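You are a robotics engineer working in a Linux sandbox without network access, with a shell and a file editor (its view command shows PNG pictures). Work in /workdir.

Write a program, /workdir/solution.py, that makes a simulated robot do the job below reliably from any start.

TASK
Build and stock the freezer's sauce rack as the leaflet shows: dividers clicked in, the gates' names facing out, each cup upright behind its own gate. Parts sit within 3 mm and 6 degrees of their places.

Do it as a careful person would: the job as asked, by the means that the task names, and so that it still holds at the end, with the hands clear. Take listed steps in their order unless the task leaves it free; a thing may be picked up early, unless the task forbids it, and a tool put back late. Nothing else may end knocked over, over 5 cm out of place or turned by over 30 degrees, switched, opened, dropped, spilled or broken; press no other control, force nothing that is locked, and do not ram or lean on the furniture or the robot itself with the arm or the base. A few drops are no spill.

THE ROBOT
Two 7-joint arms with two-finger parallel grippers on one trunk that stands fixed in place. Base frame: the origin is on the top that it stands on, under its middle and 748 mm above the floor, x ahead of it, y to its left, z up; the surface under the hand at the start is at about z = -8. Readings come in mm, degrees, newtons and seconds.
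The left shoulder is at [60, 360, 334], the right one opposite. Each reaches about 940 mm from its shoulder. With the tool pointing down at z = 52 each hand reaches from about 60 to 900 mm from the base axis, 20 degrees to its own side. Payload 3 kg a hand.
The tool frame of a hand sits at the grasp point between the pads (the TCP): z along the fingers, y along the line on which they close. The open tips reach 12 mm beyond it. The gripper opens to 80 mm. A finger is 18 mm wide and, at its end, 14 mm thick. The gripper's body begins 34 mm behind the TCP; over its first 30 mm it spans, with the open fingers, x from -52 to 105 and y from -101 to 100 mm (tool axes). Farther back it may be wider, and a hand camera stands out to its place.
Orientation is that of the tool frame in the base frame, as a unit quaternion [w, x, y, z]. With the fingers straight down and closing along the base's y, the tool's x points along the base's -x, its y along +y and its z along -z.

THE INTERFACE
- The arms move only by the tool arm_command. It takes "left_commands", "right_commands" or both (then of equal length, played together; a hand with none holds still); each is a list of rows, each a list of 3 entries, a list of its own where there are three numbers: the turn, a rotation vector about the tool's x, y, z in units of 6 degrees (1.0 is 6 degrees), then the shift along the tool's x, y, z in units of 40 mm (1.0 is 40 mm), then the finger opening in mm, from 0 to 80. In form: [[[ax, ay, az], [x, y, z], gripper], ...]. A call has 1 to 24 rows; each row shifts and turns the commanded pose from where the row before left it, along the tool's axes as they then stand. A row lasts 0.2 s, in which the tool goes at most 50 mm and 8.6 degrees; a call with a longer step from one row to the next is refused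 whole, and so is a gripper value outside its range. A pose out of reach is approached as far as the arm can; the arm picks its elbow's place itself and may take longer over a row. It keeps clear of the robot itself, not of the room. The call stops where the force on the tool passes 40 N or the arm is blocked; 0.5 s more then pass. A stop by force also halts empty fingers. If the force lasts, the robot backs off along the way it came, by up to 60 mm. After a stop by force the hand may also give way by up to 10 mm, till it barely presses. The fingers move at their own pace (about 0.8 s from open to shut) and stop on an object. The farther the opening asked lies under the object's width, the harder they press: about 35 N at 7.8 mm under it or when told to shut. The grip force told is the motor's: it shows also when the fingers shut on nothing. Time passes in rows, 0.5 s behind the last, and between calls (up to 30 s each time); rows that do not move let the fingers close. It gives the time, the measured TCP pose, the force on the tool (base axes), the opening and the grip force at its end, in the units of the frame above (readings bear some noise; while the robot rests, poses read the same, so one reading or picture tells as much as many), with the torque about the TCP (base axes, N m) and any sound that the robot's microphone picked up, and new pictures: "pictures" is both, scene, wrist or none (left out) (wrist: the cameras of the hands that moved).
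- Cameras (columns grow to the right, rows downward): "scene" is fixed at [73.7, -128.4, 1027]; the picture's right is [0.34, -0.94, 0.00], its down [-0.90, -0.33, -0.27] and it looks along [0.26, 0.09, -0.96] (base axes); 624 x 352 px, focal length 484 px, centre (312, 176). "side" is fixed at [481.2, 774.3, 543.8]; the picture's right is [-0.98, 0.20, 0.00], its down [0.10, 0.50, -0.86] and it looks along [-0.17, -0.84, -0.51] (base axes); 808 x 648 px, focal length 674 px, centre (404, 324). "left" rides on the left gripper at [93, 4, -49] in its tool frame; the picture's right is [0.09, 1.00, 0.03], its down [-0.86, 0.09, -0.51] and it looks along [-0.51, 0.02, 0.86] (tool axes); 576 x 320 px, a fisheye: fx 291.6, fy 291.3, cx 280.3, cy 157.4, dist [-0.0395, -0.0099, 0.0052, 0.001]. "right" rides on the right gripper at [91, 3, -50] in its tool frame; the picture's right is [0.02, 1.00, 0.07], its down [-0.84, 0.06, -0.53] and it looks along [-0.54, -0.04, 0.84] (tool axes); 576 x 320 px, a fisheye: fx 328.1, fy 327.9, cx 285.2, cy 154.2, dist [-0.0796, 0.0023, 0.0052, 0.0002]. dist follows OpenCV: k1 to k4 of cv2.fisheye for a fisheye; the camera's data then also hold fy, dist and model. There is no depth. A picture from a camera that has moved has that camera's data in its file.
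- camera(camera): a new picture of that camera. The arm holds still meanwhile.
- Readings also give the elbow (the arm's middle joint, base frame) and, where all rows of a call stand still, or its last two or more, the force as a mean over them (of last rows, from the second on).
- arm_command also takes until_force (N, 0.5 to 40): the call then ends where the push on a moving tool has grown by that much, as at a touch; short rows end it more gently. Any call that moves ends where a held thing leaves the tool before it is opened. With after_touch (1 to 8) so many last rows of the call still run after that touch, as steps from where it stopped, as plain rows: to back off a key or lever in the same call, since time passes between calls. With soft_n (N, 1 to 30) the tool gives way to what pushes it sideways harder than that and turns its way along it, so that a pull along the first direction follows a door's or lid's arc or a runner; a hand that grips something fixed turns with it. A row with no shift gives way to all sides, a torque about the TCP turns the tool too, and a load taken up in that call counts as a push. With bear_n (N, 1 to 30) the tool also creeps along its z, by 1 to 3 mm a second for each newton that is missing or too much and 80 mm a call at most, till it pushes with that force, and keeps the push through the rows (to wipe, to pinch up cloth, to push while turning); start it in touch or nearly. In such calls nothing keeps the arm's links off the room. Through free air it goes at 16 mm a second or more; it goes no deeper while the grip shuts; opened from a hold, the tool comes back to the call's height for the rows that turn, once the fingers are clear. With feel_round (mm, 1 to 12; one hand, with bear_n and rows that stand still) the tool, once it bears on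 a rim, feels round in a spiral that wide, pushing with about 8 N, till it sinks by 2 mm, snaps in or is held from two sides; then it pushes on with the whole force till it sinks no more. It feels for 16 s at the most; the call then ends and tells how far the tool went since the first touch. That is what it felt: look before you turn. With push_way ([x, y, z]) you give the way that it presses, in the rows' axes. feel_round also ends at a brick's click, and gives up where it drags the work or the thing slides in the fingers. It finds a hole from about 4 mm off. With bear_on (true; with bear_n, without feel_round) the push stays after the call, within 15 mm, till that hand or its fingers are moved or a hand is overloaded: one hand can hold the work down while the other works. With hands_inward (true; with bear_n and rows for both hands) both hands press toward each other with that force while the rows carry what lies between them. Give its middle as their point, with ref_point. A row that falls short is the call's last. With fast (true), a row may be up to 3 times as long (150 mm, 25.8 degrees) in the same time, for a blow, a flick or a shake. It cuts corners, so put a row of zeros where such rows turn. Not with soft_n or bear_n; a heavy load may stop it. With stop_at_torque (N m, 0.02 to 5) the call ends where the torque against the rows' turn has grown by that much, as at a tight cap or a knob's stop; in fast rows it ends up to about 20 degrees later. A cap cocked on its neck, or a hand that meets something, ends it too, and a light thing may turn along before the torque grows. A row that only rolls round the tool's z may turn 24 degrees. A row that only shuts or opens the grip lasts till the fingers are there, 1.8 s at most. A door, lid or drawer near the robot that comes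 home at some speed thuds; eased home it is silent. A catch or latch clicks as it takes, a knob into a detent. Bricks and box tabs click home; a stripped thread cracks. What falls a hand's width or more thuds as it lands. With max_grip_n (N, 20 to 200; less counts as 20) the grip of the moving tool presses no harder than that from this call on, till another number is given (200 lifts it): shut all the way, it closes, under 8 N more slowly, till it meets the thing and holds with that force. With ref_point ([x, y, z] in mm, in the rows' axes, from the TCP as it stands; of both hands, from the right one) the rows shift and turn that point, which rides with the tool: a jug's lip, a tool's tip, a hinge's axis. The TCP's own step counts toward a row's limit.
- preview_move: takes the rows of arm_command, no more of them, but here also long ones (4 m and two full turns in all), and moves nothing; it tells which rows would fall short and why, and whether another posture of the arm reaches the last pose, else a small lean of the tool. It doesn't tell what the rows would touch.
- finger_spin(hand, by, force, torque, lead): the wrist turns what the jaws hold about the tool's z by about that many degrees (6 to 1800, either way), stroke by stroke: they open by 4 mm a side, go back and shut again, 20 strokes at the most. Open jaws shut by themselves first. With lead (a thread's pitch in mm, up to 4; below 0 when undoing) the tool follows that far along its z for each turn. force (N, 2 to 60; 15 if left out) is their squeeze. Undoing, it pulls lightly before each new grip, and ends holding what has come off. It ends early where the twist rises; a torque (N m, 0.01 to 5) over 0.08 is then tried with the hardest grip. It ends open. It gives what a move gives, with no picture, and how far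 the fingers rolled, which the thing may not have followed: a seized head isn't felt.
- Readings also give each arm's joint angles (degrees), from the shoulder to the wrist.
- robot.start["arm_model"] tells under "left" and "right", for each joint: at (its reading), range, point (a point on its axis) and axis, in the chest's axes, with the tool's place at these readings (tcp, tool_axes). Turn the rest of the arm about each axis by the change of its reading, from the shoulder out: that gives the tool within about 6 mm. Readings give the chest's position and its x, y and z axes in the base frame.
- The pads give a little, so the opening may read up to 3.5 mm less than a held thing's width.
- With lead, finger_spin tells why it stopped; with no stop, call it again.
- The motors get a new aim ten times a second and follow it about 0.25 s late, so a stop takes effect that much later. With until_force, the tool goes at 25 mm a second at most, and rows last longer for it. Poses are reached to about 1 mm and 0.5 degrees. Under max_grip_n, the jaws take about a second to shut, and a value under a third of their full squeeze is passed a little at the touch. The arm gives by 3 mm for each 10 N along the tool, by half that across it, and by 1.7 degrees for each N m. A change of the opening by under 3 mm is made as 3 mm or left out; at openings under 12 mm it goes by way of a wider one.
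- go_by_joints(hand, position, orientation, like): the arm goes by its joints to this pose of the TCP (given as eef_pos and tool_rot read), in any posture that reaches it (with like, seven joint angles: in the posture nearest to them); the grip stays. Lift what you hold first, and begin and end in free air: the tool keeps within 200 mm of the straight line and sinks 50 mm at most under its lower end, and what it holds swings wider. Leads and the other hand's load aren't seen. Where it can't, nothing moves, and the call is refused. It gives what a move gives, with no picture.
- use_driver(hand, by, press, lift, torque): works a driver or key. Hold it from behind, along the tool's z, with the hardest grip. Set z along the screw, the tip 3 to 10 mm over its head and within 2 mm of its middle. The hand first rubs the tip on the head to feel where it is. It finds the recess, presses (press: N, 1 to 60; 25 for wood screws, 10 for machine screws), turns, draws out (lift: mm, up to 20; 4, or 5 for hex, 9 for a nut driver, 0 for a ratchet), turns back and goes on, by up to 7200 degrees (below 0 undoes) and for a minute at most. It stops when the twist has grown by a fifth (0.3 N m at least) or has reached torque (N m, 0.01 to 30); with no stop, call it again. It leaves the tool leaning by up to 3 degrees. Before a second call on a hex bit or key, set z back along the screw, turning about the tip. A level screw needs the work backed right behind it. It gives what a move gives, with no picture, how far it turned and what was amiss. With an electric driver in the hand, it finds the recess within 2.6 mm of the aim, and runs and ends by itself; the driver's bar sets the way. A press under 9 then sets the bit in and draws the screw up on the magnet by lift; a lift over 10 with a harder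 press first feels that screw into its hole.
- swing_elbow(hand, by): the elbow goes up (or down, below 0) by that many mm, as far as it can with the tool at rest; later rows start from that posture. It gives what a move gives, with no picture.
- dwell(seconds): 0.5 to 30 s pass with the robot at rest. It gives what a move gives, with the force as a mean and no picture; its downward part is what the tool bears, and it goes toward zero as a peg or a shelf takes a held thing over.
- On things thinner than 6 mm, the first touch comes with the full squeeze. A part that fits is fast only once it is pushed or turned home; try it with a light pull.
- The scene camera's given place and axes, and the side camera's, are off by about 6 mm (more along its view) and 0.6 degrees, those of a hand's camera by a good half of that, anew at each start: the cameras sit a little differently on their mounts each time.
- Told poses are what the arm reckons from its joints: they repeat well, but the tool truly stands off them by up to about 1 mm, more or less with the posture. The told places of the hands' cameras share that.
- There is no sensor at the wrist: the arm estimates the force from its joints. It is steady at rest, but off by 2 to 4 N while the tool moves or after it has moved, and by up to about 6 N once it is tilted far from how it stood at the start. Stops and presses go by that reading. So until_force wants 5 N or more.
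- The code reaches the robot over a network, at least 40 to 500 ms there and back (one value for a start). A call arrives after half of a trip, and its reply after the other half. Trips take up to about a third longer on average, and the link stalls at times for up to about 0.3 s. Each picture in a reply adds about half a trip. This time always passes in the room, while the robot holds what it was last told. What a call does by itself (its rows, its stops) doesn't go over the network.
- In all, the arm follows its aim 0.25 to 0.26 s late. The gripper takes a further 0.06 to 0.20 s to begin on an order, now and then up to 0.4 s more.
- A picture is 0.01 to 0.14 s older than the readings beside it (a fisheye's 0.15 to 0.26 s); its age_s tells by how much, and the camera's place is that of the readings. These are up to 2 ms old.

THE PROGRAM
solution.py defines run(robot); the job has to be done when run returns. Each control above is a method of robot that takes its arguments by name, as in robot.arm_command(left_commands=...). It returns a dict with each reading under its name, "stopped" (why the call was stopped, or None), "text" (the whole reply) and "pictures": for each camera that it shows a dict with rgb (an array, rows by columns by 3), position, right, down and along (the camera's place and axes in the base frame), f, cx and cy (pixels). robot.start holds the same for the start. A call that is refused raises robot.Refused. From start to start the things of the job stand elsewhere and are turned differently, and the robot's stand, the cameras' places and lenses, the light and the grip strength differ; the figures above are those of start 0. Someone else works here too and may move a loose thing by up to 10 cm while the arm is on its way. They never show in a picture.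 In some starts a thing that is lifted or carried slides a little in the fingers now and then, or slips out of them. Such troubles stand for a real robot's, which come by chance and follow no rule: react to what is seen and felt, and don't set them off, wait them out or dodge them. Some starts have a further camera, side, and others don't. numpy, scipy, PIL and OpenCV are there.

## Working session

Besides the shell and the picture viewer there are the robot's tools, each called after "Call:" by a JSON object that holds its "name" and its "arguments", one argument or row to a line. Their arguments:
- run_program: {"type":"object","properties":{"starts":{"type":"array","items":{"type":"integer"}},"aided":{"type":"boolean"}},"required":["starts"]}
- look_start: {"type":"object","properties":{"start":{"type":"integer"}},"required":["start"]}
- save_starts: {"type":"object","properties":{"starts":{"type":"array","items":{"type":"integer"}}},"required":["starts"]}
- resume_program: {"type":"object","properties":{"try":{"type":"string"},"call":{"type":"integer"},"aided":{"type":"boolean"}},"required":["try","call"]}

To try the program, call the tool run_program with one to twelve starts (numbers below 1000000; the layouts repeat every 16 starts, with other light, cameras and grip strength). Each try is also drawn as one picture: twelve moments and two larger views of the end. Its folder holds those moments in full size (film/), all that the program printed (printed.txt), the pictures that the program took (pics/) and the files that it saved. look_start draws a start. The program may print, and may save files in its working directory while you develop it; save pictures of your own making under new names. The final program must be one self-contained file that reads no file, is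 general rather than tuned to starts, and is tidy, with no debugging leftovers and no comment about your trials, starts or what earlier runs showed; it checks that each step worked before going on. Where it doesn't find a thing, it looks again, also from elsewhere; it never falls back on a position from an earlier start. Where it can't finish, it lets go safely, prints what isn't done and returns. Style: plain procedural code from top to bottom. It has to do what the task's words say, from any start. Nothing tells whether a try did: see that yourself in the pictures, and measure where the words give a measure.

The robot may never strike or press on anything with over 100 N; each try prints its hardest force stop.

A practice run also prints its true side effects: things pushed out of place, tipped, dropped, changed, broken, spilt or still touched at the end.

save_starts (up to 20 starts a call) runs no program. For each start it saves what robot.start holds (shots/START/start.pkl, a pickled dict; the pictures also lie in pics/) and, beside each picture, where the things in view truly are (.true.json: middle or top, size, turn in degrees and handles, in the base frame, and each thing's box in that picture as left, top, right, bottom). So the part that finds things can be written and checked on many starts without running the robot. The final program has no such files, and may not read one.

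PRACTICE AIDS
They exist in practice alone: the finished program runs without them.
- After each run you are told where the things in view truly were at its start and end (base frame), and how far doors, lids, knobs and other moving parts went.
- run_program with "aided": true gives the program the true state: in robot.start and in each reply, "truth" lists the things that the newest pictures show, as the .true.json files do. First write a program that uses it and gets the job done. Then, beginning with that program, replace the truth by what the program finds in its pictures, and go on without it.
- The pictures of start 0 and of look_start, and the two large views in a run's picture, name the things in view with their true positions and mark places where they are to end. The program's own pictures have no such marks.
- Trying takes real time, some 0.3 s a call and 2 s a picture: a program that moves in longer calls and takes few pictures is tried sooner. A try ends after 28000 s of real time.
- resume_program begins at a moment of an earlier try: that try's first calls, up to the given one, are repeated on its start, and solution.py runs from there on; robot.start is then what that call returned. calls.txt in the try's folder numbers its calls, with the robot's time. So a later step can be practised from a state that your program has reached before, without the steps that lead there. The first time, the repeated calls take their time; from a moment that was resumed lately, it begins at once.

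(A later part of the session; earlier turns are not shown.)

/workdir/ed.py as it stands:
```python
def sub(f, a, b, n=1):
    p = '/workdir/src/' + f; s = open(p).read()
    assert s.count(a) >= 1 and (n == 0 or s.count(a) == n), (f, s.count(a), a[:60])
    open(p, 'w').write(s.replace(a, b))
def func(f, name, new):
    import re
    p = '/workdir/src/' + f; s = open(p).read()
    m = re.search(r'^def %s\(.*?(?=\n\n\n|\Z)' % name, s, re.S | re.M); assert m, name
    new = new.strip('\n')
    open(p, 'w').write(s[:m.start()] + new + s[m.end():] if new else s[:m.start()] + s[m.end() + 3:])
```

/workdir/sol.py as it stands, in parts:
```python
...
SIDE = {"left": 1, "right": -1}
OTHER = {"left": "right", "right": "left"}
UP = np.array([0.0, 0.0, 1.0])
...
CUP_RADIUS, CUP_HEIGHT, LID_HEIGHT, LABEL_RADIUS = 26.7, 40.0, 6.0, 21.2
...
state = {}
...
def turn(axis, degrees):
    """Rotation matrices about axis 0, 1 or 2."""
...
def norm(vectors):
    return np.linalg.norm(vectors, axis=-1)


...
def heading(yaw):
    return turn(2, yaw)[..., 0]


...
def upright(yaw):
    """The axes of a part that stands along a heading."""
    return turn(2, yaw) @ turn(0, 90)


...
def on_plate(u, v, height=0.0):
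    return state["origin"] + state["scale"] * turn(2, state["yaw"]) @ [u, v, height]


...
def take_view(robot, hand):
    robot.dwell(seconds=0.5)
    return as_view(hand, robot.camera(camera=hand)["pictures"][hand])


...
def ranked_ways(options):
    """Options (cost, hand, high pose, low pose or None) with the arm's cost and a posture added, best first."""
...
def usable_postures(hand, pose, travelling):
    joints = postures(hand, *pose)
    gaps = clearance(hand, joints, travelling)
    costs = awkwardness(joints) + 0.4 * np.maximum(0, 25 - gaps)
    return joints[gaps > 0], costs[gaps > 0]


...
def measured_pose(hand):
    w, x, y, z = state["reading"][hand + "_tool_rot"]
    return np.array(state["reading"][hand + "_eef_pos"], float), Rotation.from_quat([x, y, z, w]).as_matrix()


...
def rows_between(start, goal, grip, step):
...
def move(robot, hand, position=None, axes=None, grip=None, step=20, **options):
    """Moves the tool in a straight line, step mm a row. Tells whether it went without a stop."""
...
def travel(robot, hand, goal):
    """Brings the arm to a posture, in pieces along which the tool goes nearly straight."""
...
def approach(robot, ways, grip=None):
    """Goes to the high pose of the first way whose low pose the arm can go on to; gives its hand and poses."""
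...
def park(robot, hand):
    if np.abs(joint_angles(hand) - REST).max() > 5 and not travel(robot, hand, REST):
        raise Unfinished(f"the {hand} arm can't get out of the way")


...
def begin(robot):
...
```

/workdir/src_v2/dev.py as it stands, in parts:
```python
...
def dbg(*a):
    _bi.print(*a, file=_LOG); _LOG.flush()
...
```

```bash
cd /workdir && cat src/p5_job.py; cat src/dev.py; cat b.sh
```

```text
# ---------------------------------------------------------------- grips

ROOM = 4.1  # between an open finger and the part
PANEL_DEPTH, CUP_DEPTH = 19.0, 7.5  # how far below a part's top the fingers reach
FAMILY = {"gate": "short", "stop": "short", "divider": "long", "cup": "round"}
SYMMETRY = {"gate": (0,), "stop": (0, 180), "divider": (0, 180), "cup": range(0, 360, 15)}


def body_points(part):
    """Points that cover a part."""
    if part["kind"] == "cup":
        points = [radius * heading(yaw) - depth * UP for yaw in range(0, 360, 15) for radius, depth in
                  ((10, 0), (19, 0), (CUP_RADIUS, 0), (CUP_RADIUS, 6), (24.5, 14), (23.5, 26), (22, CUP_HEIGHT))]
    else:
        length, height = PANEL[part["kind"]]
        points = [(x, y, z) for x in np.linspace(-length / 2, length / 2, round(length / 5))
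                  for y in np.linspace(-TAB, height, 6) for z in (-WALL / 2, WALL / 2)]
    return part["position"] + state["scale"] * np.array(points) @ part["axes"].T


def hand_gap(pose, grip, points):
    """The least distance from points to the hand: to its tapering fingers, its body and what is mounted on it."""
    local = (points - pose[0]) @ pose[1]
    local[:, 1] = np.abs(local[:, 1])
    boxes = np.array([[(-FINGER_WIDTH / 2, grip / 2, -34), (FINGER_WIDTH / 2, grip / 2 + thickness, end)]
                      for thickness, end in ((14, FINGER_TIP), (17, -7), (20, -12), (23, -16), (26, -21))]
                     + [[(-24, 0, -120), (24, 102, -34)], [(-52, 0, -120), (112, 24, -42)]])
    return norm(np.maximum(0, np.maximum(boxes[:, 0] - local[:, None], local[:, None] - boxes[:, 1]))).min()


def grip_width(part, pose):
    """How wide the part is between the fingers."""
    x, y, z = ((body_points(part) - pose[0]) @ pose[1]).T
    return np.ptp(y[(np.abs(x) < FINGER_WIDTH / 2) & (z < FINGER_TIP)])


def holding_poses(part, depth, spins, leans):
    """Tool poses that hold a standing part, with the fingers' lowest edge that far below its top."""
    top = np.r_[part["position"][:2], body_points(part)[:, 2].max()]
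    poses = []
    for spin in spins:
        for lean in leans:
            axes = tool_down(yaw_of(part["axes"][:, 0]) + spin, lean)
            reach = np.abs(axes[2]) @ [FINGER_WIDTH / 2, 0, FINGER_TIP]
            poses.append((top + (reach - depth) * UP - axes[:, 2] * [1, 1, 0] * FINGER_TIP / 2, axes))
    return poses


def seating_grips(part):
    """Grips that leave the fingers room in the rack."""
    if part["kind"] == "cup":
        return holding_poses(part, CUP_DEPTH, SYMMETRY["cup"], (0, -10, 10))
    return holding_poses(part, PANEL_DEPTH, (0, 180), (0, -10, -20, 8))


def fetching_grips(part):
    """Grips for a part that stands too close to an arm's foot or to the leaflet."""
    if part["kind"] == "cup":
        return holding_poses(part, 16, SYMMETRY["cup"], (18, -25, -35, -45, -52))
    return (holding_poses(part, PANEL_DEPTH, (0, 180), (-30,))
            + holding_poses(part, 9, () if part["kind"] == "divider" else (90, 270), (0, -15, -30)))


def carried_pose(part, hold, goal, spin):
    """The tool's pose once it has brought the part to the goal, spun about the vertical."""
    rotation = turn(2, spin) @ goal["axes"] @ part["axes"].T
    return goal["position"] + rotation @ (hold[0] - part["position"]), rotation @ hold[1]


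def reach_options(hands, part, place, pose, grip):
    """Options for a pose round the part at a place; none where it leaves no room to the other parts."""
    gaps = np.array([hand_gap(pose, grip, body_points(other)) for other in state["parts"]
                     if other is not part and norm(other["position"] - pose[0]) < 250])
    if (gaps < 1).any():
        return []
    lift = (state["clutter_z"] + 12 - body_points(dict(place, kind=part["kind"]))[:, 2].min()) * UP
    cost = np.degrees(np.arccos(min(1, -pose[1][2, 2]))) + 0.5 * (np.maximum(0, 8 - gaps) ** 2).sum()
    return [(cost, hand, (pose[0] + lift, pose[1]), pose) for hand in hands]


def placing_ways(hand, part, hold, goal):
    grip = grip_width(part, hold) + 6
    return ranked_ways([option for spin in SYMMETRY[part["kind"]]
                        for option in reach_options([hand], part, goal, carried_pose(part, hold, goal, spin), grip)])


def picking_ways(part, poses, goal):
    """Ways to take the part in a grip with which it can also be set down at the goal, best first."""
    picks = ranked_ways([option for pose in poses
                         for option in reach_options(HANDS, part, part, pose, grip_width(part, pose) + 2 * ROOM)])
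    ways = []
    for hand in HANDS:
        for cost, _, high, low, joints in [way for way in picks if way[1] == hand][:6]:
            onward = placing_ways(hand, part, low, goal)
            if onward:
                ways.append((cost + onward[0][0], hand, high, low, joints))
    return sorted(ways, key=lambda way: way[0])


# ---------------------------------------------------------------- picking up

def still_held():
    """Whether the fingers still have the part; where they haven't, the hand counts as empty from now on."""
    if state["held"]:
        hand, part, hold = state["held"]
        width = grip_width(part, hold)
        if not -min(6, 0.7 * width) < opening(hand) - width < 2:
            count_empty(hand)
    return bool(state["held"])


def count_empty(hand):
    state["held"], state["load"][hand] = None, np.zeros((0, 3))


def cup_near(views, cup, position):
    """The cup as these views show it within a few mm of a position, or None."""
    seen = spot_standing(views, "cup", cup["colour"], level_grid(position, 6, 6, 2).reshape(-1, 3))[0]
    return sharpen(views, seen) if seen["score"] > 0.45 and norm(seen["position"] - position) < 7 else None


def home_in_on_cup(robot, hand, cup, hold):
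    """Comes down over the cup, making sure on the way that it is still there; gives the pose to hold it, or None."""
    views = []
    for height in (state["aim"][hand][0][2], hold[0][2] + 22):
        move(robot, hand, np.r_[hold[0][:2], height])
        views.append(take_view(robot, hand))
        seen = cup_near(views[-1:], cup, cup["position"])
        if not seen:
            return None
    position = sharpen(views, seen)["position"]
    hold = (hold[0] + position - cup["position"], hold[1])
    cup["position"] = position
    return hold


def pick_up(robot, part, hand, above, hold):
    """Takes the part that the hand stands over, and lifts it. Tells whether the hand has it."""
    wide = grip_width(part, hold) + 2 * ROOM
    move(robot, hand, grip=wide)
    if part["kind"] == "cup":
        hold = home_in_on_cup(robot, hand, part, hold)
    else:
        move(robot, hand, hold[0] + 25 * UP)
    if hold and move(robot, hand, hold[0], step=4, until_force=9):
        move(robot, hand, grip=0, max_grip_n=20 if part["kind"] == "cup" else 200)
        state["held"] = (hand, part, hold)
        if still_held():
            points = (body_points(part) - hold[0]) @ hold[1]
            state["load"][hand] = points[(points @ (np.indices((2, 2, 2)).reshape(3, 8) - 0.5)).argmax(0)]
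            move(robot, hand, hold[0] + 15 * UP, step=4)
        else:
            move(robot, hand, grip=wide)
    rise(robot, hand, above[0][2])
    return still_held()


def rise(robot, hand, height):
    position = state["aim"][hand][0]
    if position[2] < height:
        move(robot, hand, np.r_[position[:2], height], step=15)


# ---------------------------------------------------------------- setting down

def lower_till_touch(robot, hand, spot, clear_z):
    """Goes over the spot at clear_z and down to it; gives the height at which the held part bears."""
    rise(robot, hand, clear_z)
    if still_held():
        move(robot, hand, np.r_[spot[:2], clear_z])
    if still_held():
        move(robot, hand, spot, step=3, until_force=8)
    return measured_pose(hand)[0][2]


def feel_into_slots(robot, hand, home, yaw, tries):
    """Lowers the held part at its place, then at places round it, till its tabs sink into the slots."""
    tab = state["scale"] * TAB
    first = lower_till_touch(robot, hand, home, home[2] + tab + PANEL_DEPTH)
    if first < home[2] + tab / 2:
        return still_held()
    # The part may have slid in the fingers, so the height of the top is felt beside the slots.
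    inward = np.sign((on_plate(90, 0) - home) @ heading(yaw + 90)) * heading(yaw + 90)
    top = lower_till_touch(robot, hand, home + 5 * inward, first + tab + 4)
    offsets = [(along, across, 0) for along in np.arange(-6, 6.1, 2) for across in (0, -1.4, 1.4, -2.8, 2.8)]
    for offset in sorted(offsets, key=lambda offset: np.hypot(offset[0], 2 * offset[1]))[:tries]:
        if lower_till_touch(robot, hand, home + turn(2, yaw) @ offset, top + 5) < top - tab / 2 or not still_held():
            return still_held()
    return False


def press_home(robot, hand, click):
    """Presses the held part down; where it is to click, ever harder till it does."""
    bearing = measured_pose(hand)[0]
    for push in (7, 9.5, 11.5) if click else (4,):
        move(robot, hand, bearing - push * UP, step=1.5)
        if "snap" in state["heard"]:
            break
    move(robot, hand, measured_pose(hand)[0] - UP, step=3)
    return not click or "snap" in state["heard"]


def feel_cup_down(robot, hand, home):
    """Lowers the held cup; where it bears early, on a neighbour's rim or a wall, a little beside its place."""
    height = lower_till_touch(robot, hand, home - UP, home[2] + CUP_HEIGHT + 8)
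    for yaw in (0, 180, 90, 270):
        if height < home[2] + 3 or not still_held():
            break
        height = lower_till_touch(robot, hand, home - UP + 1.5 * heading(state["yaw"] + yaw), height + 4)
    return still_held() and height < home[2] + CUP_DEPTH


def set_down(robot, goal, tries, click=False):
    """Brings the held part to the goal and, once it sits there, lets go. Tells whether that went well."""
    hand, part, hold = state["held"]
    chosen = approach(robot, placing_ways(hand, part, hold, goal))
    if not (still_held() and chosen):
        return False
    _, above, home = chosen
    state["heard"] = ""
    if part["kind"] == "cup":
        sits = feel_cup_down(robot, hand, home[0])
    else:
        sits = (feel_into_slots(robot, hand, home[0], yaw_of(goal["axes"][:, 0]), tries)
                and press_home(robot, hand, click))
    if sits:
        move(robot, hand, grip=max(12, grip_width(part, hold) + 5))
        count_empty(hand)
        part.update(goal)
    rise(robot, hand, above[0][2])
    return sits


# ---------------------------------------------------------------- the job

def plan_seats(lanes):
    """Where the parts go on the plate, in the leaflet's order."""
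    lanes = [(sauce, count, v * LANE) for (sauce, count), v in zip(lanes, (1, 0, -1))]
    seats = [("divider", "white", np.mean(DIVIDER_SLOTS_U), v * LANE) for v in (-1.5, -0.5, 0.5, 1.5)]
    seats += [("gate", sauce, 0, v) for sauce, _, v in lanes]
    seats += [("stop", "black", CROSS_SLOTS_U[count], v) for _, count, v in lanes]
    seats += [("cup", sauce, u, v) for sauce, count, v in sorted(lanes, key=lambda lane: lane[1]) for u in CUPS_U[:count]]
    return [dict(kind=kind, colour=colour, u=u, v=v, part=None) for kind, colour, u, v in seats]


def seat_pose(seat):
    if seat["kind"] == "cup":
        return dict(position=on_plate(seat["u"], seat["v"], CUP_HEIGHT), axes=turn(2, state["yaw"]))
    return dict(position=on_plate(seat["u"], seat["v"]), axes=upright(state["yaw"] - 90 * (seat["kind"] != "divider")))


def name_of(part):
    return f"{part['colour']} {part['kind']}"


def find_again(robot, part, near):
    """Looks for a part that isn't where it was: round a point, round its old place, then farther off."""
    others = [other for other in state["parts"] if other is not part and other["kind"] == part["kind"]]
    for middle in (near, part["position"], *(near + 150 * heading(np.arange(0, 360, 90)))):
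        middle = np.r_[middle[:2], table_z() + 20]
        views = [view for yaw, slant in ((0, 0), (-60, 22), (60, 22)) for view in look(robot, HANDS, middle, 330, yaw, slant)]
        for seen in spot_standing(views, part["kind"], part["colour"], table_spots(middle, 160, 1.5)):
            if seen["score"] > 0.55 and all(norm(other["position"] - seen["position"]) > 25 for other in others):
                part.update(sharpen(views, seen))
                if part["kind"] == "gate":
                    face_by_name(robot, [], part)
                return
    raise Unfinished(f"a {name_of(part)} was lost")


def fetch(robot, part):
    """Moves a part that is hard to get at to where another has stood. Tells whether there was a way to try it."""
    for goal in state["first_places"]:
        if FAMILY[goal["kind"]] == FAMILY[part["kind"]] and all(
                norm((other["position"] - goal["position"])[:2]) > 52 for other in state["parts"]):
            goal = dict(position=goal["position"], axes=goal["axes"])
            chosen = approach(robot, picking_ways(part, fetching_grips(part), goal))
            if chosen:
                if not (pick_up(robot, part, *chosen) and set_down(robot, goal, 25)):
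                    recover(robot, part, chosen[0])
                return True
    return False


def recover(robot, part, hand):
    """After a try that failed: puts the part back where it is still held, and sees where it is."""
    if still_held() and not set_down(robot, dict(part), 25) and state["held"]:
        raise Unfinished(f"a {name_of(part)} can't be set down")
    find_again(robot, part, measured_pose(hand)[0])


def loose_parts(seat, seats):
    """The parts that could go into the seat, the nearest first."""
    loose = [part for part in state["parts"]
             if name_of(part) == name_of(seat) and not any(other["part"] is part for other in seats)]
    return sorted(loose, key=lambda part: norm(part["position"] - seat_pose(seat)["position"]))


def fill_seat(robot, seat, part):
    """One try to bring the part to the seat. Tells whether there was a way to try it."""
    chosen = approach(robot, picking_ways(part, seating_grips(part), seat_pose(seat)))
    if not chosen:
        return False
    hand = chosen[0]
    pick_up(robot, part, *chosen)
    for tries in (9, 25):
        if state["held"] and set_down(robot, seat_pose(seat), tries, part["kind"] == "divider"):
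            seat["part"] = part
            take_view(robot, hand)
            return True
        if state["held"]:
            follow_plate(robot, [hand])
    recover(robot, part, hand)
    return True


def fill_seats(robot, seats, kind):
    stage = [seat for seat in seats if seat["kind"] == kind]
    for _ in range(len(stage) + 10):
        pairs = [(seat, part) for seat in stage if not seat["part"] for part in loose_parts(seat, seats)]
        if not pairs:
            follow_plate(robot, HANDS)
            for yaw in (0, -60, 60):
                look(robot, HANDS, on_plate(70, 0, 20), 270, state["yaw"] + yaw, 30)
            return
        if not (any(fill_seat(robot, *pair) for pair in pairs) or any(fetch(robot, part) for _, part in pairs)):
            raise Unfinished(f"a {kind} is out of reach")
    raise Unfinished(f"the {kind}s don't go into place")


def begin(robot):
    start = robot.start
    state.clear()
    state.update(reading=start, heard="", held=None, clutter_z=80.0, leaflet=(np.array([450.0, 0, 0]), 0.0, 1.05, 450),
                 mount={}, aim={}, grip={}, load={}, shoulder={}, camera_on_tool={})
    for hand in HANDS:
        position, axes = state["aim"][hand] = measured_pose(hand)
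        picture = start["pictures"][hand]
        state["camera_on_tool"][hand] = ((picture["position"] - position) @ axes, picture["along"] @ axes)
        state["shoulder"][hand] = np.add(start["chest position"], start["arm_model"][hand]["point"][0])
        state["mount"][hand], state["grip"][hand] = np.zeros(6), 80
        count_empty(hand)
    for hand in HANDS:
        position = state["aim"][hand][0]
        move(robot, hand, np.array([min(position[0], 540), position[1], 380]), step=40)
    park(robot, "right")


def do_job(robot):
    begin(robot)
    seats = plan_seats(read_leaflet(robot))
    find_plate(robot)
    calibrate(robot)
    state["parts"] = find_parts(robot, seats)
    state["first_places"] = [dict(part) for part in state["parts"]]
    for kind in ("divider", "gate", "stop", "cup"):
        fill_seats(robot, seats, kind)
    for hand in HANDS:
        park(robot, hand)


def run(robot):
    try:
        do_job(robot)
    except Unfinished as reason:
        print("Not done:", reason, robot.n)


# ---- development recorder
import pickle as _pk, time as _tm, sys as _sys, traceback as _tb, builtins as _bi
_LOG = open('log.txt', 'w')
def dbg(*a):
    _bi.print(*a, file=_LOG); _LOG.flush()
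def print(*a):
    _bi.print(*a); dbg('PRINT', *a)
np.set_printoptions(suppress=True, linewidth=200, precision=2)
class _Spy:
    def __init__(s, robot):
        s.r = robot; s.start = robot.start; s.Refused = robot.Refused; s.n = 0; s.rec = []; s.snaps = {}
    def __getattr__(s, name):
        def call(**kw):
            f = _sys._getframe(1); st = []
            while f and f.f_code.co_name != 'run':
                st.append(f.f_code.co_name); f = f.f_back
            where = '<'.join(x for x in st if x not in ('move', 'go_to_posture', 'travel', 'do_job', 'take_view'))
            s.snaps[s.n] = _pk.dumps({k: v for k, v in state.items() if k != 'reading'})
            try:
                r = getattr(s.r, name)(**kw)
            except s.Refused as e:
                dbg(s.n, 'REFUSED', name, where, np.round(kw.get('like', 0)), e); raise
            s.n += 1
            h = kw.get('hand') or ('left' if 'left_commands' in kw else 'right')
            ex = [l[:160] for l in r['text'].split('\n') if not l.startswith(('left_', 'right_', 'chest', 't:', 'taken', 'head pan', 'stops so far')) and 'joints allow' not in l]
            if name == 'camera':
                p = dict(r['pictures'][kw['camera']])
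                s.rec.append(dict(n=s.n, where=where, camera=kw['camera'], pic=p, truth=r.get('truth'), reading={k: v for k, v in state['reading'].items() if k not in ('pictures', 'truth')}))
                dbg(s.n, 'camera', kw['camera'], where)
            elif name == 'preview_move':
                dbg(s.n, 'preview', where, ex)
            elif name != 'dwell':
                dbg(s.n, r['t'], name[:3], h[0], where, r[h + '_eef_pos'], 'F', r[h + '_ft_force'], 'o', r[h + '_opening'], r[h + '_grasp_force'], 'q', np.round(r[h + '_joint angles']).astype(int).tolist(), ex or '')
            elif ex: dbg(s.n, 'dwell', ex)
            return r
        return call
_run = run
def run(robot):
    spy = _Spy(robot); t0 = _tm.time(); c0 = _tm.process_time()
    try:
        _run(spy)
    except Exception:
        dbg(_tb.format_exc()); raise
    finally:
        dbg('real', _tm.time() - t0, 'cpu', _tm.process_time() - c0, {k: state.get(k) for k in ('origin', 'yaw', 'scale', 'mount', 'leaflet')})
        _pk.dump(dict(rec=spy.rec, snaps=spy.snaps, state={k: v for k, v in state.items() if k != 'reading'}), open('rec.pkl', 'wb'))
cd /workdir
python3 - "$@" <<'P'
import sys
mid=sys.argv[1:] or ['p3b_leaflet','p4_find']
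s='\n\n\n'.join(open(f'/workdir/src/{f}.py').read().strip('\n') for f in ['p0_head','p1_cam','p2_arm','p3_plate',*mid,'p5_job'])+'\n'
open('/workdir/sol.py','w').write(s); open('/workdir/solution.py','w').write(s+open('/workdir/src/dev.py').read())
P
python3 -m pyflakes sol.py 2>/dev/null; python3 -c "import sol"
```

```bash
cd /workdir && cat src/p3_plate.py src/p3b_leaflet.py; for f in ed.py lg.sh show.py ds.py lay.py t2.py t14.py mkexp.py; do echo "=== $f"; cat $f; done
```

```text
# ---------------------------------------------------------------- the plate and the cameras' mounts

def dark_bars(view, grid, step):
    """Middle, yaw and length of each slot-like dark mark that the view shows on a level grid."""
    grey = colours_at(view, grid).mean(-1)
    ground = cv2.medianBlur(grey.astype(np.uint8), int(8 / step) * 2 + 1)
    dark = (grey < 0.6 * ground) & in_picture(view, project(view, grid))
    count, labels, stats, _ = cv2.connectedComponentsWithStats(dark.astype(np.uint8))
    bars = []
    for label in range(1, count):
        left, top, columns, rows, area = stats[label]
        if 40 < area * step ** 2 < 220:
            box = np.s_[top:top + rows, left:left + columns]
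            points = grid[box][labels[box] == label]
            spreads, directions = np.linalg.eigh(np.cov(points[:, :2].T))
            width, length = np.sqrt(12 * np.abs(spreads))
            if 22 < length < 36 and width < 7:
                bars.append([*points.mean(0), yaw_of(directions[:, 1]), length])
    return np.array(bars).reshape(-1, 5)


def match_slots(bars, slots, yaw, within):
    """Index pairs of slots and of the bars that lie on them."""
    gaps = norm(slots[:, None, :2] - bars[:, :2])
    fits = (gaps < within) & (np.abs(wrap(SLOT_YAWS[:, None] + yaw - bars[:, 3], 180)) < 12)
    return np.nonzero(fits)


def spot_plate(view):
    """Origin, yaw and scale of the slot pattern in a view, or None."""
    bars = dark_bars(view, level_grid(np.array([350.0, 0, 8]), 300, 500, 1), 1)
    model, seen = SLOTS[:, :2] @ [1, 1j], bars[:, :2] @ [1, 1j]
    most, best = 14, None
    for bar in bars:
        for slot, flip in np.ndindex(len(SLOTS), 2):
            yaw, scale = bar[3] - SLOT_YAWS[slot] + 180 * flip, 1.0
            origin = bar[:3] - turn(2, yaw) @ SLOTS[slot]
            for within in (12, 6, 3):
                slots, marks = match_slots(bars, origin + scale * SLOTS @ turn(2, yaw).T, yaw, within)
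                if len(slots) < 5:
                    break
                factor, shift = np.polyfit(model[slots], seen[marks], 1)
                origin, yaw, scale = np.array([shift.real, shift.imag, bar[2]]), np.angle(factor, True), abs(factor)
            if len(slots) > most:
                most, best = len(slots), (origin, yaw, scale)
    return best


def find_plate(robot):
    for x, y in ((330, 40), (330, -40), (330, 250), (330, -250), (450, 40), (230, -40)):
        for view in look(robot, HANDS, np.array([x, y, 0.0]), 420, 0, 10):
            found = spot_plate(view)
            if found:
                state["origin"], state["yaw"], state["scale"] = found
                return
    raise Unfinished("the plate wasn't found")


def slot_sightings(view):
    """The slots that a view shows whole, and their pixels."""
    bars = dark_bars(view, level_grid(on_plate(90, 0), 150, 150, 0.4), 0.4)
    if len(bars):
        bars = bars[np.abs(bars[:, 4] - np.median(bars[:, 4])) < 1.5]
    slots, marks = match_slots(bars, np.array([on_plate(*slot) for slot in SLOTS]), state["yaw"], 22)
    return slots, project(view, bars[marks, :3])


def fit_plate_and_mounts(views):
    """Adjusts the plate's pose and scale and the cameras' mounts till all views agree on the slots."""
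    sightings = [(view, *slot_sightings(view)) for view in views]
    sightings = [sighting for sighting in sightings if len(sighting[1]) >= 8]
    if min(sum(view["camera"] == hand for view, _, _ in sightings) for hand in HANDS) < 4:
        return False

    def misfit(values):
        slots = values[:3] + values[4] * SLOTS @ turn(2, values[3]).T
        errors = values[5:].reshape(-1, 6)
        parts = [errors[:2] / [4, 4, 6, 0.4, 0.4, 0.4], errors[2:] / [0.3, 0.3, 0.3, 0.06, 0.06, 0.06]]
        for (view, seen, pixels), sway in zip(sightings, errors[2:]):
            mounted = remount(view, errors[HANDS.index(view["camera"])] + sway)
            parts.append((project(mounted, slots[seen]) - pixels) / 0.25)
        return np.concatenate([part.ravel() for part in parts])

    guess = np.r_[state["origin"], state["yaw"], state["scale"], np.zeros(12 + 6 * len(sightings))]
    guess = least_squares(misfit, guess, x_scale="jac").x
    fit = least_squares(misfit, guess, x_scale="jac", loss="soft_l1", f_scale=2)
    if np.median(np.abs(fit.fun)) > 1.5:
        return False
    state["origin"], state["yaw"], state["scale"] = fit.x[:3], fit.x[3], fit.x[4]
    state["mount"].update(left=fit.x[5:11], right=fit.x[11:17])
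    return True


def calibrate(robot):
    views = []
    for aside in (0, 20):
        for hand in HANDS:
            middle = on_plate(90, 0)
            outward = yaw_of(middle - state["shoulder"][hand])
            for distance, yaw, slant in ((400, -45, 10), (220, -50, 30), (230, 0, 45), (200, 40, 0),
                                         (220, 130, 30), (330, 130, 10)):
                views += look(robot, [hand], middle, distance, outward - SIDE[hand] * (yaw + aside), slant)
        if fit_plate_and_mounts(views):
            state["clutter_z"] = on_plate(0, 0, PANEL["stop"][1])[2] + 8
            return
    raise Unfinished("the plate's slots couldn't be measured")


def follow_plate(robot, hands):
    """Looks whether the plate has shifted, and takes its new pose if so."""
    for view in look(robot, hands, on_plate(90, 0), 300, state["yaw"], 0):
        slots, pixels = slot_sightings(view)
        if len(slots) >= 4:
            model, seen = SLOTS[slots, :2] @ [1, 1j], unproject(view, pixels, state["origin"][2])[:, :2] @ [1, 1j]
            yaw = np.angle(np.vdot(model - model.mean(), seen))
            origins = seen - state["scale"] * np.exp(1j * yaw) * model
            moved = np.abs(seen - np.array([on_plate(*SLOTS[slot]) for slot in slots]) @ [1, 1j, 0])
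            dbg("follow", len(slots), origins.std(), moved.mean(), origins.mean(), np.degrees(yaw), state["origin"], state["yaw"])
            if origins.std() < 0.7 and moved.mean() > 0.8:
                state["origin"][:2], state["yaw"] = (origins.mean().real, origins.mean().imag), np.degrees(yaw)
# ---------------------------------------------------------------- the leaflet

def board_grid(distance, yaw, tilt, step):
    """Points on a leaning plane: rows go up it, columns from left to right."""
    up, right = np.meshgrid(np.arange(0, 140, step), np.arange(-400, 400, step), indexing="ij")
    slope = np.radians(tilt)
    return np.stack([distance + up * np.cos(slope), -right, up * np.sin(slope)], -1) @ turn(2, yaw).T


def board_mismatch(plane, views, step):
    """Is lowest where the views show the same print on the plane."""
    grid = board_grid(*plane, step)
    prints = []
    for view in views:
        grey = np.log(colours_at(view, grid).mean(-1) + 20)
        detail = cv2.GaussianBlur(grey, None, 0.8) - cv2.GaussianBlur(grey, None, 3)
        prints.append(detail.ravel() / norm(detail.ravel()))
    return -np.mean(np.corrcoef(prints)[np.triu_indices(len(views), 1)])


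def spot_leaflet(views):
    """The leaflet's plane and the columns of its left and right edges on that plane; or None."""
    planes = [(distance, yaw, 60) for distance in range(420, 640, 8) for yaw in np.arange(-30, 30.1, 2.5)]
    plane = min(planes, key=lambda plane: board_mismatch(plane, views, 5))
    fit = minimize(board_mismatch, plane, (views, 2), method="Nelder-Mead",
                   options={"initial_simplex": plane + np.vstack([np.zeros(3), np.diag([4, 1, 2])]), "xatol": 0.1})
    if fit.fun > -0.25:
        return None
    blues = np.array([np.log(colours_at(view, board_grid(*fit.x, 1))[..., 2] + 20) for view in views])
    steps = np.median(blues[..., 6:] - blues[..., :-6], axis=1).mean(0)
    left, right = np.indices((len(steps), len(steps)))
    edges = np.maximum(steps[left], 0) * np.maximum(-steps[right], 0) * (np.abs(right - left - 425) < 55)
    left, right = np.unravel_index(edges.argmax(), edges.shape)
    return fit.x, left + 3, right + 3


def read_lanes(picture):
    """Sauce and number of cups of each lane, from the discs in the leaflet's plan; or None."""
    balanced = (picture / np.percentile(picture, 75, axis=(0, 1))).astype(np.float32)
    hue, saturation, _ = np.moveaxis(cv2.cvtColor(balanced, cv2.COLOR_RGB2HSV), -1, 0)
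    lanes = []
    for sauce, (least, most) in zip(SAUCES, ((-35, 28), (28, 72), (72, 170))):
        coloured = (saturation > 0.3) & (wrap(hue) > least) & (wrap(hue) < most)
        depth = cv2.distanceTransform(cv2.medianBlur(coloured.astype(np.uint8), 3), cv2.DIST_L2, 5)
        discs = cv2.connectedComponentsWithStats((depth > max(6, 0.75 * depth.max())).astype(np.uint8))[3][1:]
        if not len(discs) or np.ptp(discs[:, 0]) > 6:
            return None
        lanes.append((discs[0, 0], sauce, 1 + round(np.ptp(discs[:, 1]) / 27)))
    return [lane[1:] for lane in sorted(lanes)] if max(lane[2] for lane in lanes) <= len(CUPS_U) else None


def read_leaflet(robot):
    """Finds the leaflet, and reads the lanes from it till two views agree."""
    for aside in (0, 120, -120):
        views = []
        for hand, y, yaw in (("left", 140, -5), ("left", 20, -10), ("right", -110, 10)):
            views += look(robot, [hand], np.array([520.0, y + aside, 60]), 430, yaw, 22)
        found = len(views) > 1 and spot_leaflet(views)
        if not found:
            continue
        (distance, yaw, tilt), left, right = found
        state["leaflet"] = (turn(2, yaw) @ [distance, 400 - (left + right) / 2, 0], yaw, np.radians(tilt), right - left)
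        plan = board_grid(distance, yaw, tilt, 1)[:, right - (right - left) // 3:right]
        readings = []
        for turned, far in ((0, 280), (20, 280), (-20, 260), (0, 220)):
            for view in look(robot, ["right"], plan.mean((0, 1)), far, yaw + turned, 32):
                lanes = read_lanes(colours_at(view, plan))
                if lanes and lanes in readings:
                    return lanes
                readings.append(lanes)
    raise Unfinished("the leaflet couldn't be read")=== ed.py
def sub(f, a, b, n=1):
    p = '/workdir/src/' + f; s = open(p).read()
    assert s.count(a) >= 1 and (n == 0 or s.count(a) == n), (f, s.count(a), a[:60])
    open(p, 'w').write(s.replace(a, b))
def func(f, name, new):
    import re
    p = '/workdir/src/' + f; s = open(p).read()
    m = re.search(r'^def %s\(.*?(?=\n\n\n|\Z)' % name, s, re.S | re.M); assert m, name
    new = new.strip('\n')
    open(p, 'w').write(s[:m.start()] + new + s[m.end():] if new else s[:m.start()] + s[m.end() + 3:])
=== lg.sh
#!/bin/bash
# lg.sh run from to
awk -v a=$2 -v b=$3 '{ if ($1+0>0) n=$1+0; if (n>=a && n<=b) print }' /workdir/runs/$1/log.txt | grep -v -E " dwell|every row" | sed -E -e "s/'(head pan|stops so far)[^']*',? ?//g" -e "s/ \[\]//" -e "s/stopped in row ([0-9]+) \((left|right) hand\): the force on the tool changed.*/TOUCH/" -e 's/<(fit_panel|stock_cup)//' -e 's/, /,/g' -e 's/<[a-z_<>]+//' | if [ -z "$4" ]; then sed -E 's/ q \[[^]]*\]//'; else cat; fi | cut -c1-${W:-190}
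=== show.py
import pickle,sys
from mont import mont
ims=[];N=[]
for a in sys.argv[3:]:
    run,ns=a.split(':');R={r['n']:r for r in pickle.load(open(f'runs/{run}/rec.pkl','rb'))['rec']}
    for n in ns.split(','):
        n=int(n);n=sorted(R)[n] if n<0 else n
        im=R[n]['pic']['rgb'];ims.append(im if R[n]['camera'] in('left','right') else im[::-1,::-1]);N.append(f'{run}:{n}')
mont(ims,int(sys.argv[1]),'v/a.png',float(sys.argv[2]),names=N)
=== ds.py
import pickle,glob,numpy as np,importlib,cv2
import sol
from sol import *
np.set_printoptions(suppress=True,linewidth=200,precision=1)
def load(run,where=None):
    d=pickle.load(open(f'runs/{run}/rec.pkl','rb'));state.clear();state.update(d['state']);V=[]
    for r in d['rec']:
        p=r['pic']
        state['reading']=r['reading']
        v=as_view(r['camera'],p) if r['camera'] in HANDS else dict(p,camera=r['camera'],rgb=p['rgb'].astype(np.float32),position=np.array(p['position'],float),axes=np.array([p['right'],p['down'],p['along']],float))
        V.append(dict(v,n=r['n'],where=r['where'],truth=r['truth'],reading=r['reading']))
    state['reading']=d['rec'][0]['reading']
    return [v for v in V if where is None or where in v['where']]
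def runs(pat): return [p.split('/')[1] for p in sorted(glob.glob(f'runs/{pat}/rec.pkl'),key=lambda p:(p[:8],int(p.split('start')[1].split('/')[0])))]
def truth0(V,upto=90):
    T={}
    for v in V:
        if v['n']<upto:
            for t in v['truth']:
                if not any(k[0]==t['name'] and norm(np.subtract(k[1],t['centre']))<8 for k in T): T[(t['name'],tuple(t['centre']))]=t
    return list(T.values())
from mont import mont
def u8(a): return np.clip(a,0,255).astype(np.uint8)
=== lay.py
from ds import *
import os
def layout(r):
    f=f'v/lay_{r}.pkl'
    if os.path.exists(f):
        state.clear();state.update(pickle.load(open(f,'rb')));return state['parts']
    V=load(r);T=truth0(V);S=[v for v in V if 'survey' in v['where']];L=[v for v in V if 'leaflet' in v['where']]+([S[1],S[5]] if len(S)>2 else S)
    if r[:3] in('009','010'):
        (d,yaw,tilt),a,b=spot_leaflet(L);state['leaflet']=(turn(2,yaw)@[d,400-(a+b)/2,0],yaw,np.radians(tilt),b-a)
    state['reading']={h+'_joint angles':REST for h in HANDS};state['load']={h:np.zeros((0,3)) for h in HANDS}
    P=state['parts']=[]
    for t in T:
        k=t['name'].split()[-1]
        if k=='deck':continue
        P.append(dict(kind=k,colour=t['name'].split()[0],position=np.array([*t['centre'][:2],table_z()+state['scale']*(40 if k=='cup' else 13.3)]),axes=np.eye(3) if k=='cup' else upright(t['yaw']-90*(k=='divider'))))
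    pickle.dump(dict(state),open(f,'wb'))
    return P
def terms(hand,q):
    c=sphere_centres(hand,q[None]);other=sphere_centres(OTHER[hand],REST)
    G=dict(leaf=gap_to_leaflet(c)-5,y=680-np.abs(c[...,1]),x=c[...,0]+140,foot=gap_to_post(c,[15,0,80],65),pole=gap_to_post(c,[-30,0,900],40),obase=gap_to_post(c,state['shoulder'][OTHER[hand]],80),oarm=(norm(c[:,:,None]-other)-RADII).min(-1)-25)
    G['own']=np.where(OUTER,gap_to_post(c,state['shoulder'][hand],70),999);G['self']=np.where(OUTER,(norm(c[:,:,None]-c[:,None,:4])-RADII[:4]).min(-1)-10,999)
    return ' '.join(f"{k}[{(v[0]-RADII).argmin()}]={(v[0]-RADII).min():.0f}" for k,v in G.items() if (v[0]-RADII).min()<30)
=== t2.py
from lay import *
import time,sys
for r in sys.argv[1:] or runs('010*')+['009_start0','009_start5']:
    P=layout(r);F=[dict(p) for p in P]
    seats=plan_seats([('red',3),('yellow',1),('green',2)]);print(r[9:],end=': ');t0=time.time()
    def rep(tag,p,W):
        c,h,hi,lo,q=W[0];print(f"{tag}{p['kind'][0]}{h[0].upper()}{c:.0f}"+(f"/{np.degrees(np.arccos(-lo[1][2,2]))*np.sign(-lo[1][2,0]):.0f}" if lo[1][2,2]>-.999 else '')+(f"!q5={q[4]:.0f}{p['position'][:2]}" if abs(q[4])>80 else ''),end=' ')
    for kind in ('divider','gate','stop','cup'):
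      for _ in range(12):
        pairs=[(s,p) for s in seats if s['kind']==kind and not s['part'] for p in loose_parts(s,seats)]
        if not pairs:break
        for s,p in pairs:
            W=picking_ways(p,seating_grips(p),seat_pose(s))
            if W: rep('',p,W);s['part']=p;p.update(seat_pose(s));break
        else:
            p=pairs[0][1]
            for g in F:
                if FAMILY[g['kind']]==FAMILY[kind] and all(norm((o['position']-g['position'])[:2])>52 for o in P):
                    W=picking_ways(p,fetching_grips(p),g)
                    if W: rep('FETCH',p,W);p.update(position=g['position'],axes=g['axes']);break
            else: print('NONE',kind,p['position'][:2],end=' ');break
    print('t',round(time.time()-t0))
=== t14.py
from ds import *
import sol,sys
# replays find_parts on recorded views
r=sys.argv[1];V=load(r);T=truth0(V,120);it=iter([v for v in V if 'find_parts' in v['where']])
sol.look=lambda *a:[next(it)]
def err(p):
    t=min([t for t in T if t['name'].endswith(p['kind']) and t['name'].startswith(p['colour'])],key=lambda t:norm((t['centre']-p['position'])[:2]));return f"{p['colour'][0]}{p['kind'][0]}:{p['score']:.2f}/{norm((t['centre']-p['position'])[:2]):.1f}"
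for f in ('survey','measure_short_parts','measure_dividers'):
    def w(*a,f=f,g=getattr(sol,f)):
        o=g(*a);print(f,*map(err,o));return o
    setattr(sol,f,w)
sol.find_parts(None,plan_seats([('red',3),('yellow',1),('green',2)]))
=== mkexp.py
# mkexp.py RUN bodyfile [n]: solution.py = sol.py + state of RUN (snapshot at call n) + body's run()
import sys,pickle,base64,zlib
d=pickle.load(open(f'runs/{sys.argv[1]}/rec.pkl','rb'))
st=d['state']
if len(sys.argv)>3: st=pickle.loads(d['snaps'][int(sys.argv[3])])
blob=base64.b64encode(zlib.compress(pickle.dumps(st))).decode()
pre=f'''

def restore(robot):
    import pickle,base64,zlib
    state.clear(); state.update(pickle.loads(zlib.decompress(base64.b64decode("{blob}"))))
    state["reading"] = robot.dwell(seconds=0.5); state["heard"] = ""
    for hand in HANDS:
        state["aim"][hand] = measured_pose(hand); state["grip"][hand] = opening(hand); count_empty(hand)

'''
open('solution.py','w').write(open('sol.py').read()+pre+open(sys.argv[2]).read()+open('src/dev.py').read())
```

View /workdir/start0/pics/000_side.png

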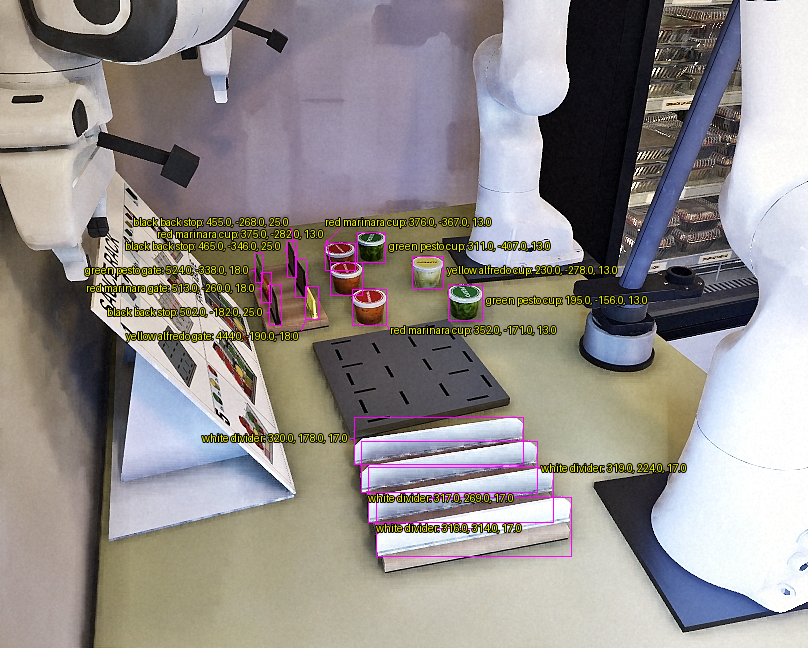

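```bash
cd /workdir && cp -r src src_v3 && python3 - <<'E'
from ed import *
sub('p5_job.py','''        points = [radius * heading(yaw) - depth * UP for yaw in range(0, 360, 15) for radius, depth in
''','''        points = [turn(1, yaw) @ (radius, -depth, 0) for yaw in range(0, 360, 15) for radius, depth in
''')
func('p5_job.py','seat_pose','''
def seat_pose(seat):
    return dict(position=on_plate(seat["u"], seat["v"], CUP_HEIGHT * (seat["kind"] == "cup")),
                axes=upright(state["yaw"] - 90 * (seat["kind"] != "divider")))
''')
E
sed -i "s/axes=np.eye(3) if k=='cup' else upright/axes=upright/" lay.py; rm v/lay_*.pkl; ./b.sh
cat > e1.py <<'E'
def meeting(hand, a, b):
    d = a[1][:, 2] - b[1][:, 2]
    base = Rotation.align_vectors([[1, 0, 0]], [d / norm(d)])[0].as_matrix()
    best = []
    for yaw in (-40, -20, 0, 20, 40):
        for pitch in (-25, 0, 25):
            for roll in range(0, 360, 30):
                R = turn(2, yaw - 90 * SIDE[hand]) @ turn(1, pitch) @ turn(0, roll) @ base
                p = np.array([330., 0, 270])
                A = (p + R @ a[0], R @ a[1]); B = (p + R @ b[0], R @ b[1])
                ja, ca = usable_postures(hand, A, True); jb, cb = usable_postures(OTHER[hand], B, True)
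                if len(ja) and len(jb): best.append((ca.min() + cb.min(), yaw, pitch, roll, A, B))
    best.sort(key=lambda x: x[0])
    dbg([b[:4] for b in best[:5]], len(best))
    return best[0][4:]

def run(robot):
    begin(robot)
    state["leaflet"] = (np.array([520.0, 0, 0]), 0.0, 1.05, 450)
    for hand, lean in (("left", 18), ("right", 0)):
        # part frame: x along, y up, z out. A comes from +z, closes along x, camera toward -y
        a_axes = np.column_stack([[0, -1, 0], [-1, 0, 0], [0, 0, -1]]) @ turn(1, -lean)
        a = (np.array([0, 10., -2]) - 12 * a_axes[:, 2], a_axes)
        b_axes = np.column_stack([[1, 0, 0], [0, 0, 1], [0, -1, 0]]).astype(float)
        b = (np.array([0, 31.3 - 19 + 12, 0]), b_axes)
        A, B = meeting(hand, a, b)
        o = OTHER[hand]
        dbg('det', np.linalg.det(a_axes), np.linalg.det(b_axes), a_axes[:, 2])
        approach(robot, ranked_ways([(0, hand, A, None)]), 51)
        move(robot, o, grip=14)
        pre = (B[0] - 110 * B[1][:, 2], B[1])
        w = ranked_ways([(0, o, pre, B)])
        dbg(travel(robot, o, w[0][4]))
        dbg(robot.preview_move(**{o + "_commands": rows_between(pre, B, 14, 5)})["text"])
        for back in (60, 40, 30, 20, 10, 5, 0):
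            ok = move(robot, o, B[0] - back * B[1][:, 2], step=5, until_force=8)
            dbg(back, ok, (B[0] - measured_pose(o)[0]) @ B[1], measured_pose(hand)[0] - A[0])
            if not ok: break
        take_view(robot, o); take_view(robot, hand); robot.camera(camera="scene"); robot.camera(camera="side")
        move(robot, o, pre[0])
        park(robot, o); park(robot, hand)
E
cat sol.py e1.py src/dev.py > solution.py; python3 t2.py 2>&1 | cut -c1-260
```

```text
1: dR9 dR10 dR12 dR21 gR9 gR5 FETCHgR21 gR8 sL6 sR4 sR4 cL44 cL30 cL77/10 cL35 cL44 cL52 t 17
2: dR9 dR13 dR27 dR57/-10 gR6 gR13 gR5 sR16 sR5 sR4 cL46 cL30 cL46 cR30 cL54 cL47 t 16
3: dL7 dL6 dL6 dR10 gR5 gR17 gL51/8 sR8 sL17 sR15 cL50 cL68/10 cL48/10 cL68/10 FETCHcL110/-35 cL70/10 FETCHcR103/-45 cL68/10 t 16
4: dR9 dR10 dR15 dR45/8 gR5 gR5 FETCHgR53 gR6 sR5 sR7 sR4 cR38 cL39 cL105/10 cR28 cL43 cR55/-10 t 15
6: dR9 dR10 dR15 dR37 gR5 gR4 gR5 sR6 sR5 sR4 cL46 cL30 cL55 cL28 cR39 cL41 t 19
7: dR16 dR8 dR9 dR10 gR9 gR14 gL17 sR12 sR4 sR4 cR99/-10 cL56/10 cL66/10 cL33 cL86/10 FETCHcR108/-45 cL47 t 15
8: dR7 dR8 dR10 dR18 gR5 gR7 gL14 sR5 sR7 sR5 cR40 cL34 cL68/10 cL57/10 cR92/-10 FETCHcR98/-45 cL69/10 t 16
9: dR9 dR11 dL16 dL10 gR15 gR8 gR22 sR5 sR4 sR4 cL89/10 cL28 cL40 cL28 cL41 cL71/10 t 18
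12: dR8 dR10 dR12 dR25 gR6 gR12 gR10 sR5 sR4 sR4 cL44 cL32 cL46 cL30 cL78/10 FETCHcL64/18 cL43 t 22
13: dR9 dR9 dR12 dR23 gR6 gR5 FETCHgR3 gL14 sR5 sR4 sR4 cL76/10 cL34 cL48/10 cR36 cR36 FETCHcL60/18 cR36 t 24
0: dR4 dR15 dR8 dR10 gR34/-10 gR5 gR10 sR5 sR5 FETCHsR3 sR13 cL50 cL29 cL74/10 cR28 cL46 cR53/-10 t 19
5: dR8 dL15 dL6 dL5 gR6 gR25 gR50/-10 sR28/8 sR10 sR12 cL70/10 cL54/10 cR85/-10 cL31 cL47 FETCHcR105/-45 cL47 t 21
```

Call:
{"name": "run_program", "arguments": {
  "starts": [0],
  "aided": true
}}

```text
start 0: the program ran to its end; ended at 60 s after 45 calls; force stops 0; side effects: none; picture: runs/014_start0/film.png
truly, at the start (base frame, mm): red marinara gate middle [513.0, -260.0, 18.0], turned 101.0 degrees; black back stop middle [502.0, -182.0, 25.0], turned 98.0 degrees; red marinara cup middle [375.0, -282.0, 13.0], turned -88.0 degrees; red marinara cup middle [352.0, -171.0, 13.0], turned -93.0 degrees; red marinara cup middle [376.0, -367.0, 13.0], turned -75.0 degrees; yellow alfredo gate middle [444.0, -190.0, 18.0], turned -82.0 degrees; black back stop middle [455.0, -268.0, 25.0], turned -78.0 degrees; yellow alfredo cup middle [230.0, -278.0, 13.0], turned -10.0 degrees; green pesto gate middle [524.0, -338.0, 18.0], turned 98.0 degrees; black back stop middle [465.0, -346.0, 25.0], turned -82.0 degrees; green pesto cup middle [311.0, -407.0, 13.0], turned -111.0 degrees; green pesto cup middle [195.0, -156.0, 13.0], turned 93.0 degrees; white divider middle [316.0, 314.0, 17.0], turned 92.0 degrees; white divider middle [317.0, 269.0, 17.0], turned 92.0 degrees; white divider middle [319.0, 224.0, 17.0], turned 92.0 degrees; white divider middle [320.0, 178.0, 17.0], turned 91.0 degrees
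truly, at the end (base frame, mm): red marinara gate middle [513.0, -260.0, 18.0], turned 101.0 degrees; black back stop middle [502.0, -182.0, 25.0], turned 98.0 degrees; red marinara cup middle [375.0, -282.0, 13.0], turned -88.0 degrees; red marinara cup middle [352.0, -171.0, 13.0], turned -93.0 degrees; red marinara cup middle [376.0, -367.0, 13.0], turned -75.0 degrees; yellow alfredo gate middle [444.0, -190.0, 18.0], turned -82.0 degrees; black back stop middle [455.0, -268.0, 25.0], turned -78.0 degrees; yellow alfredo cup middle [230.0, -278.0, 13.0], turned -10.0 degrees; green pesto gate middle [524.0, -338.0, 18.0], turned 98.0 degrees; black back stop middle [465.0, -346.0, 25.0], turned -82.0 degrees; green pesto cup middle [311.0, -407.0, 13.0], turned -111.0 degrees; green pesto cup middle [195.0, -156.0, 13.0], turned 93.0 degrees; white divider middle [316.0, 314.0, 17.0], turned 92.0 degrees; white divider middle [317.0, 269.0, 17.0], turned 92.0 degrees; white divider middle [319.0, 224.0, 17.0], turned 92.0 degrees; white divider middle [320.0, 178.0, 17.0], turned 91.0 degrees
```

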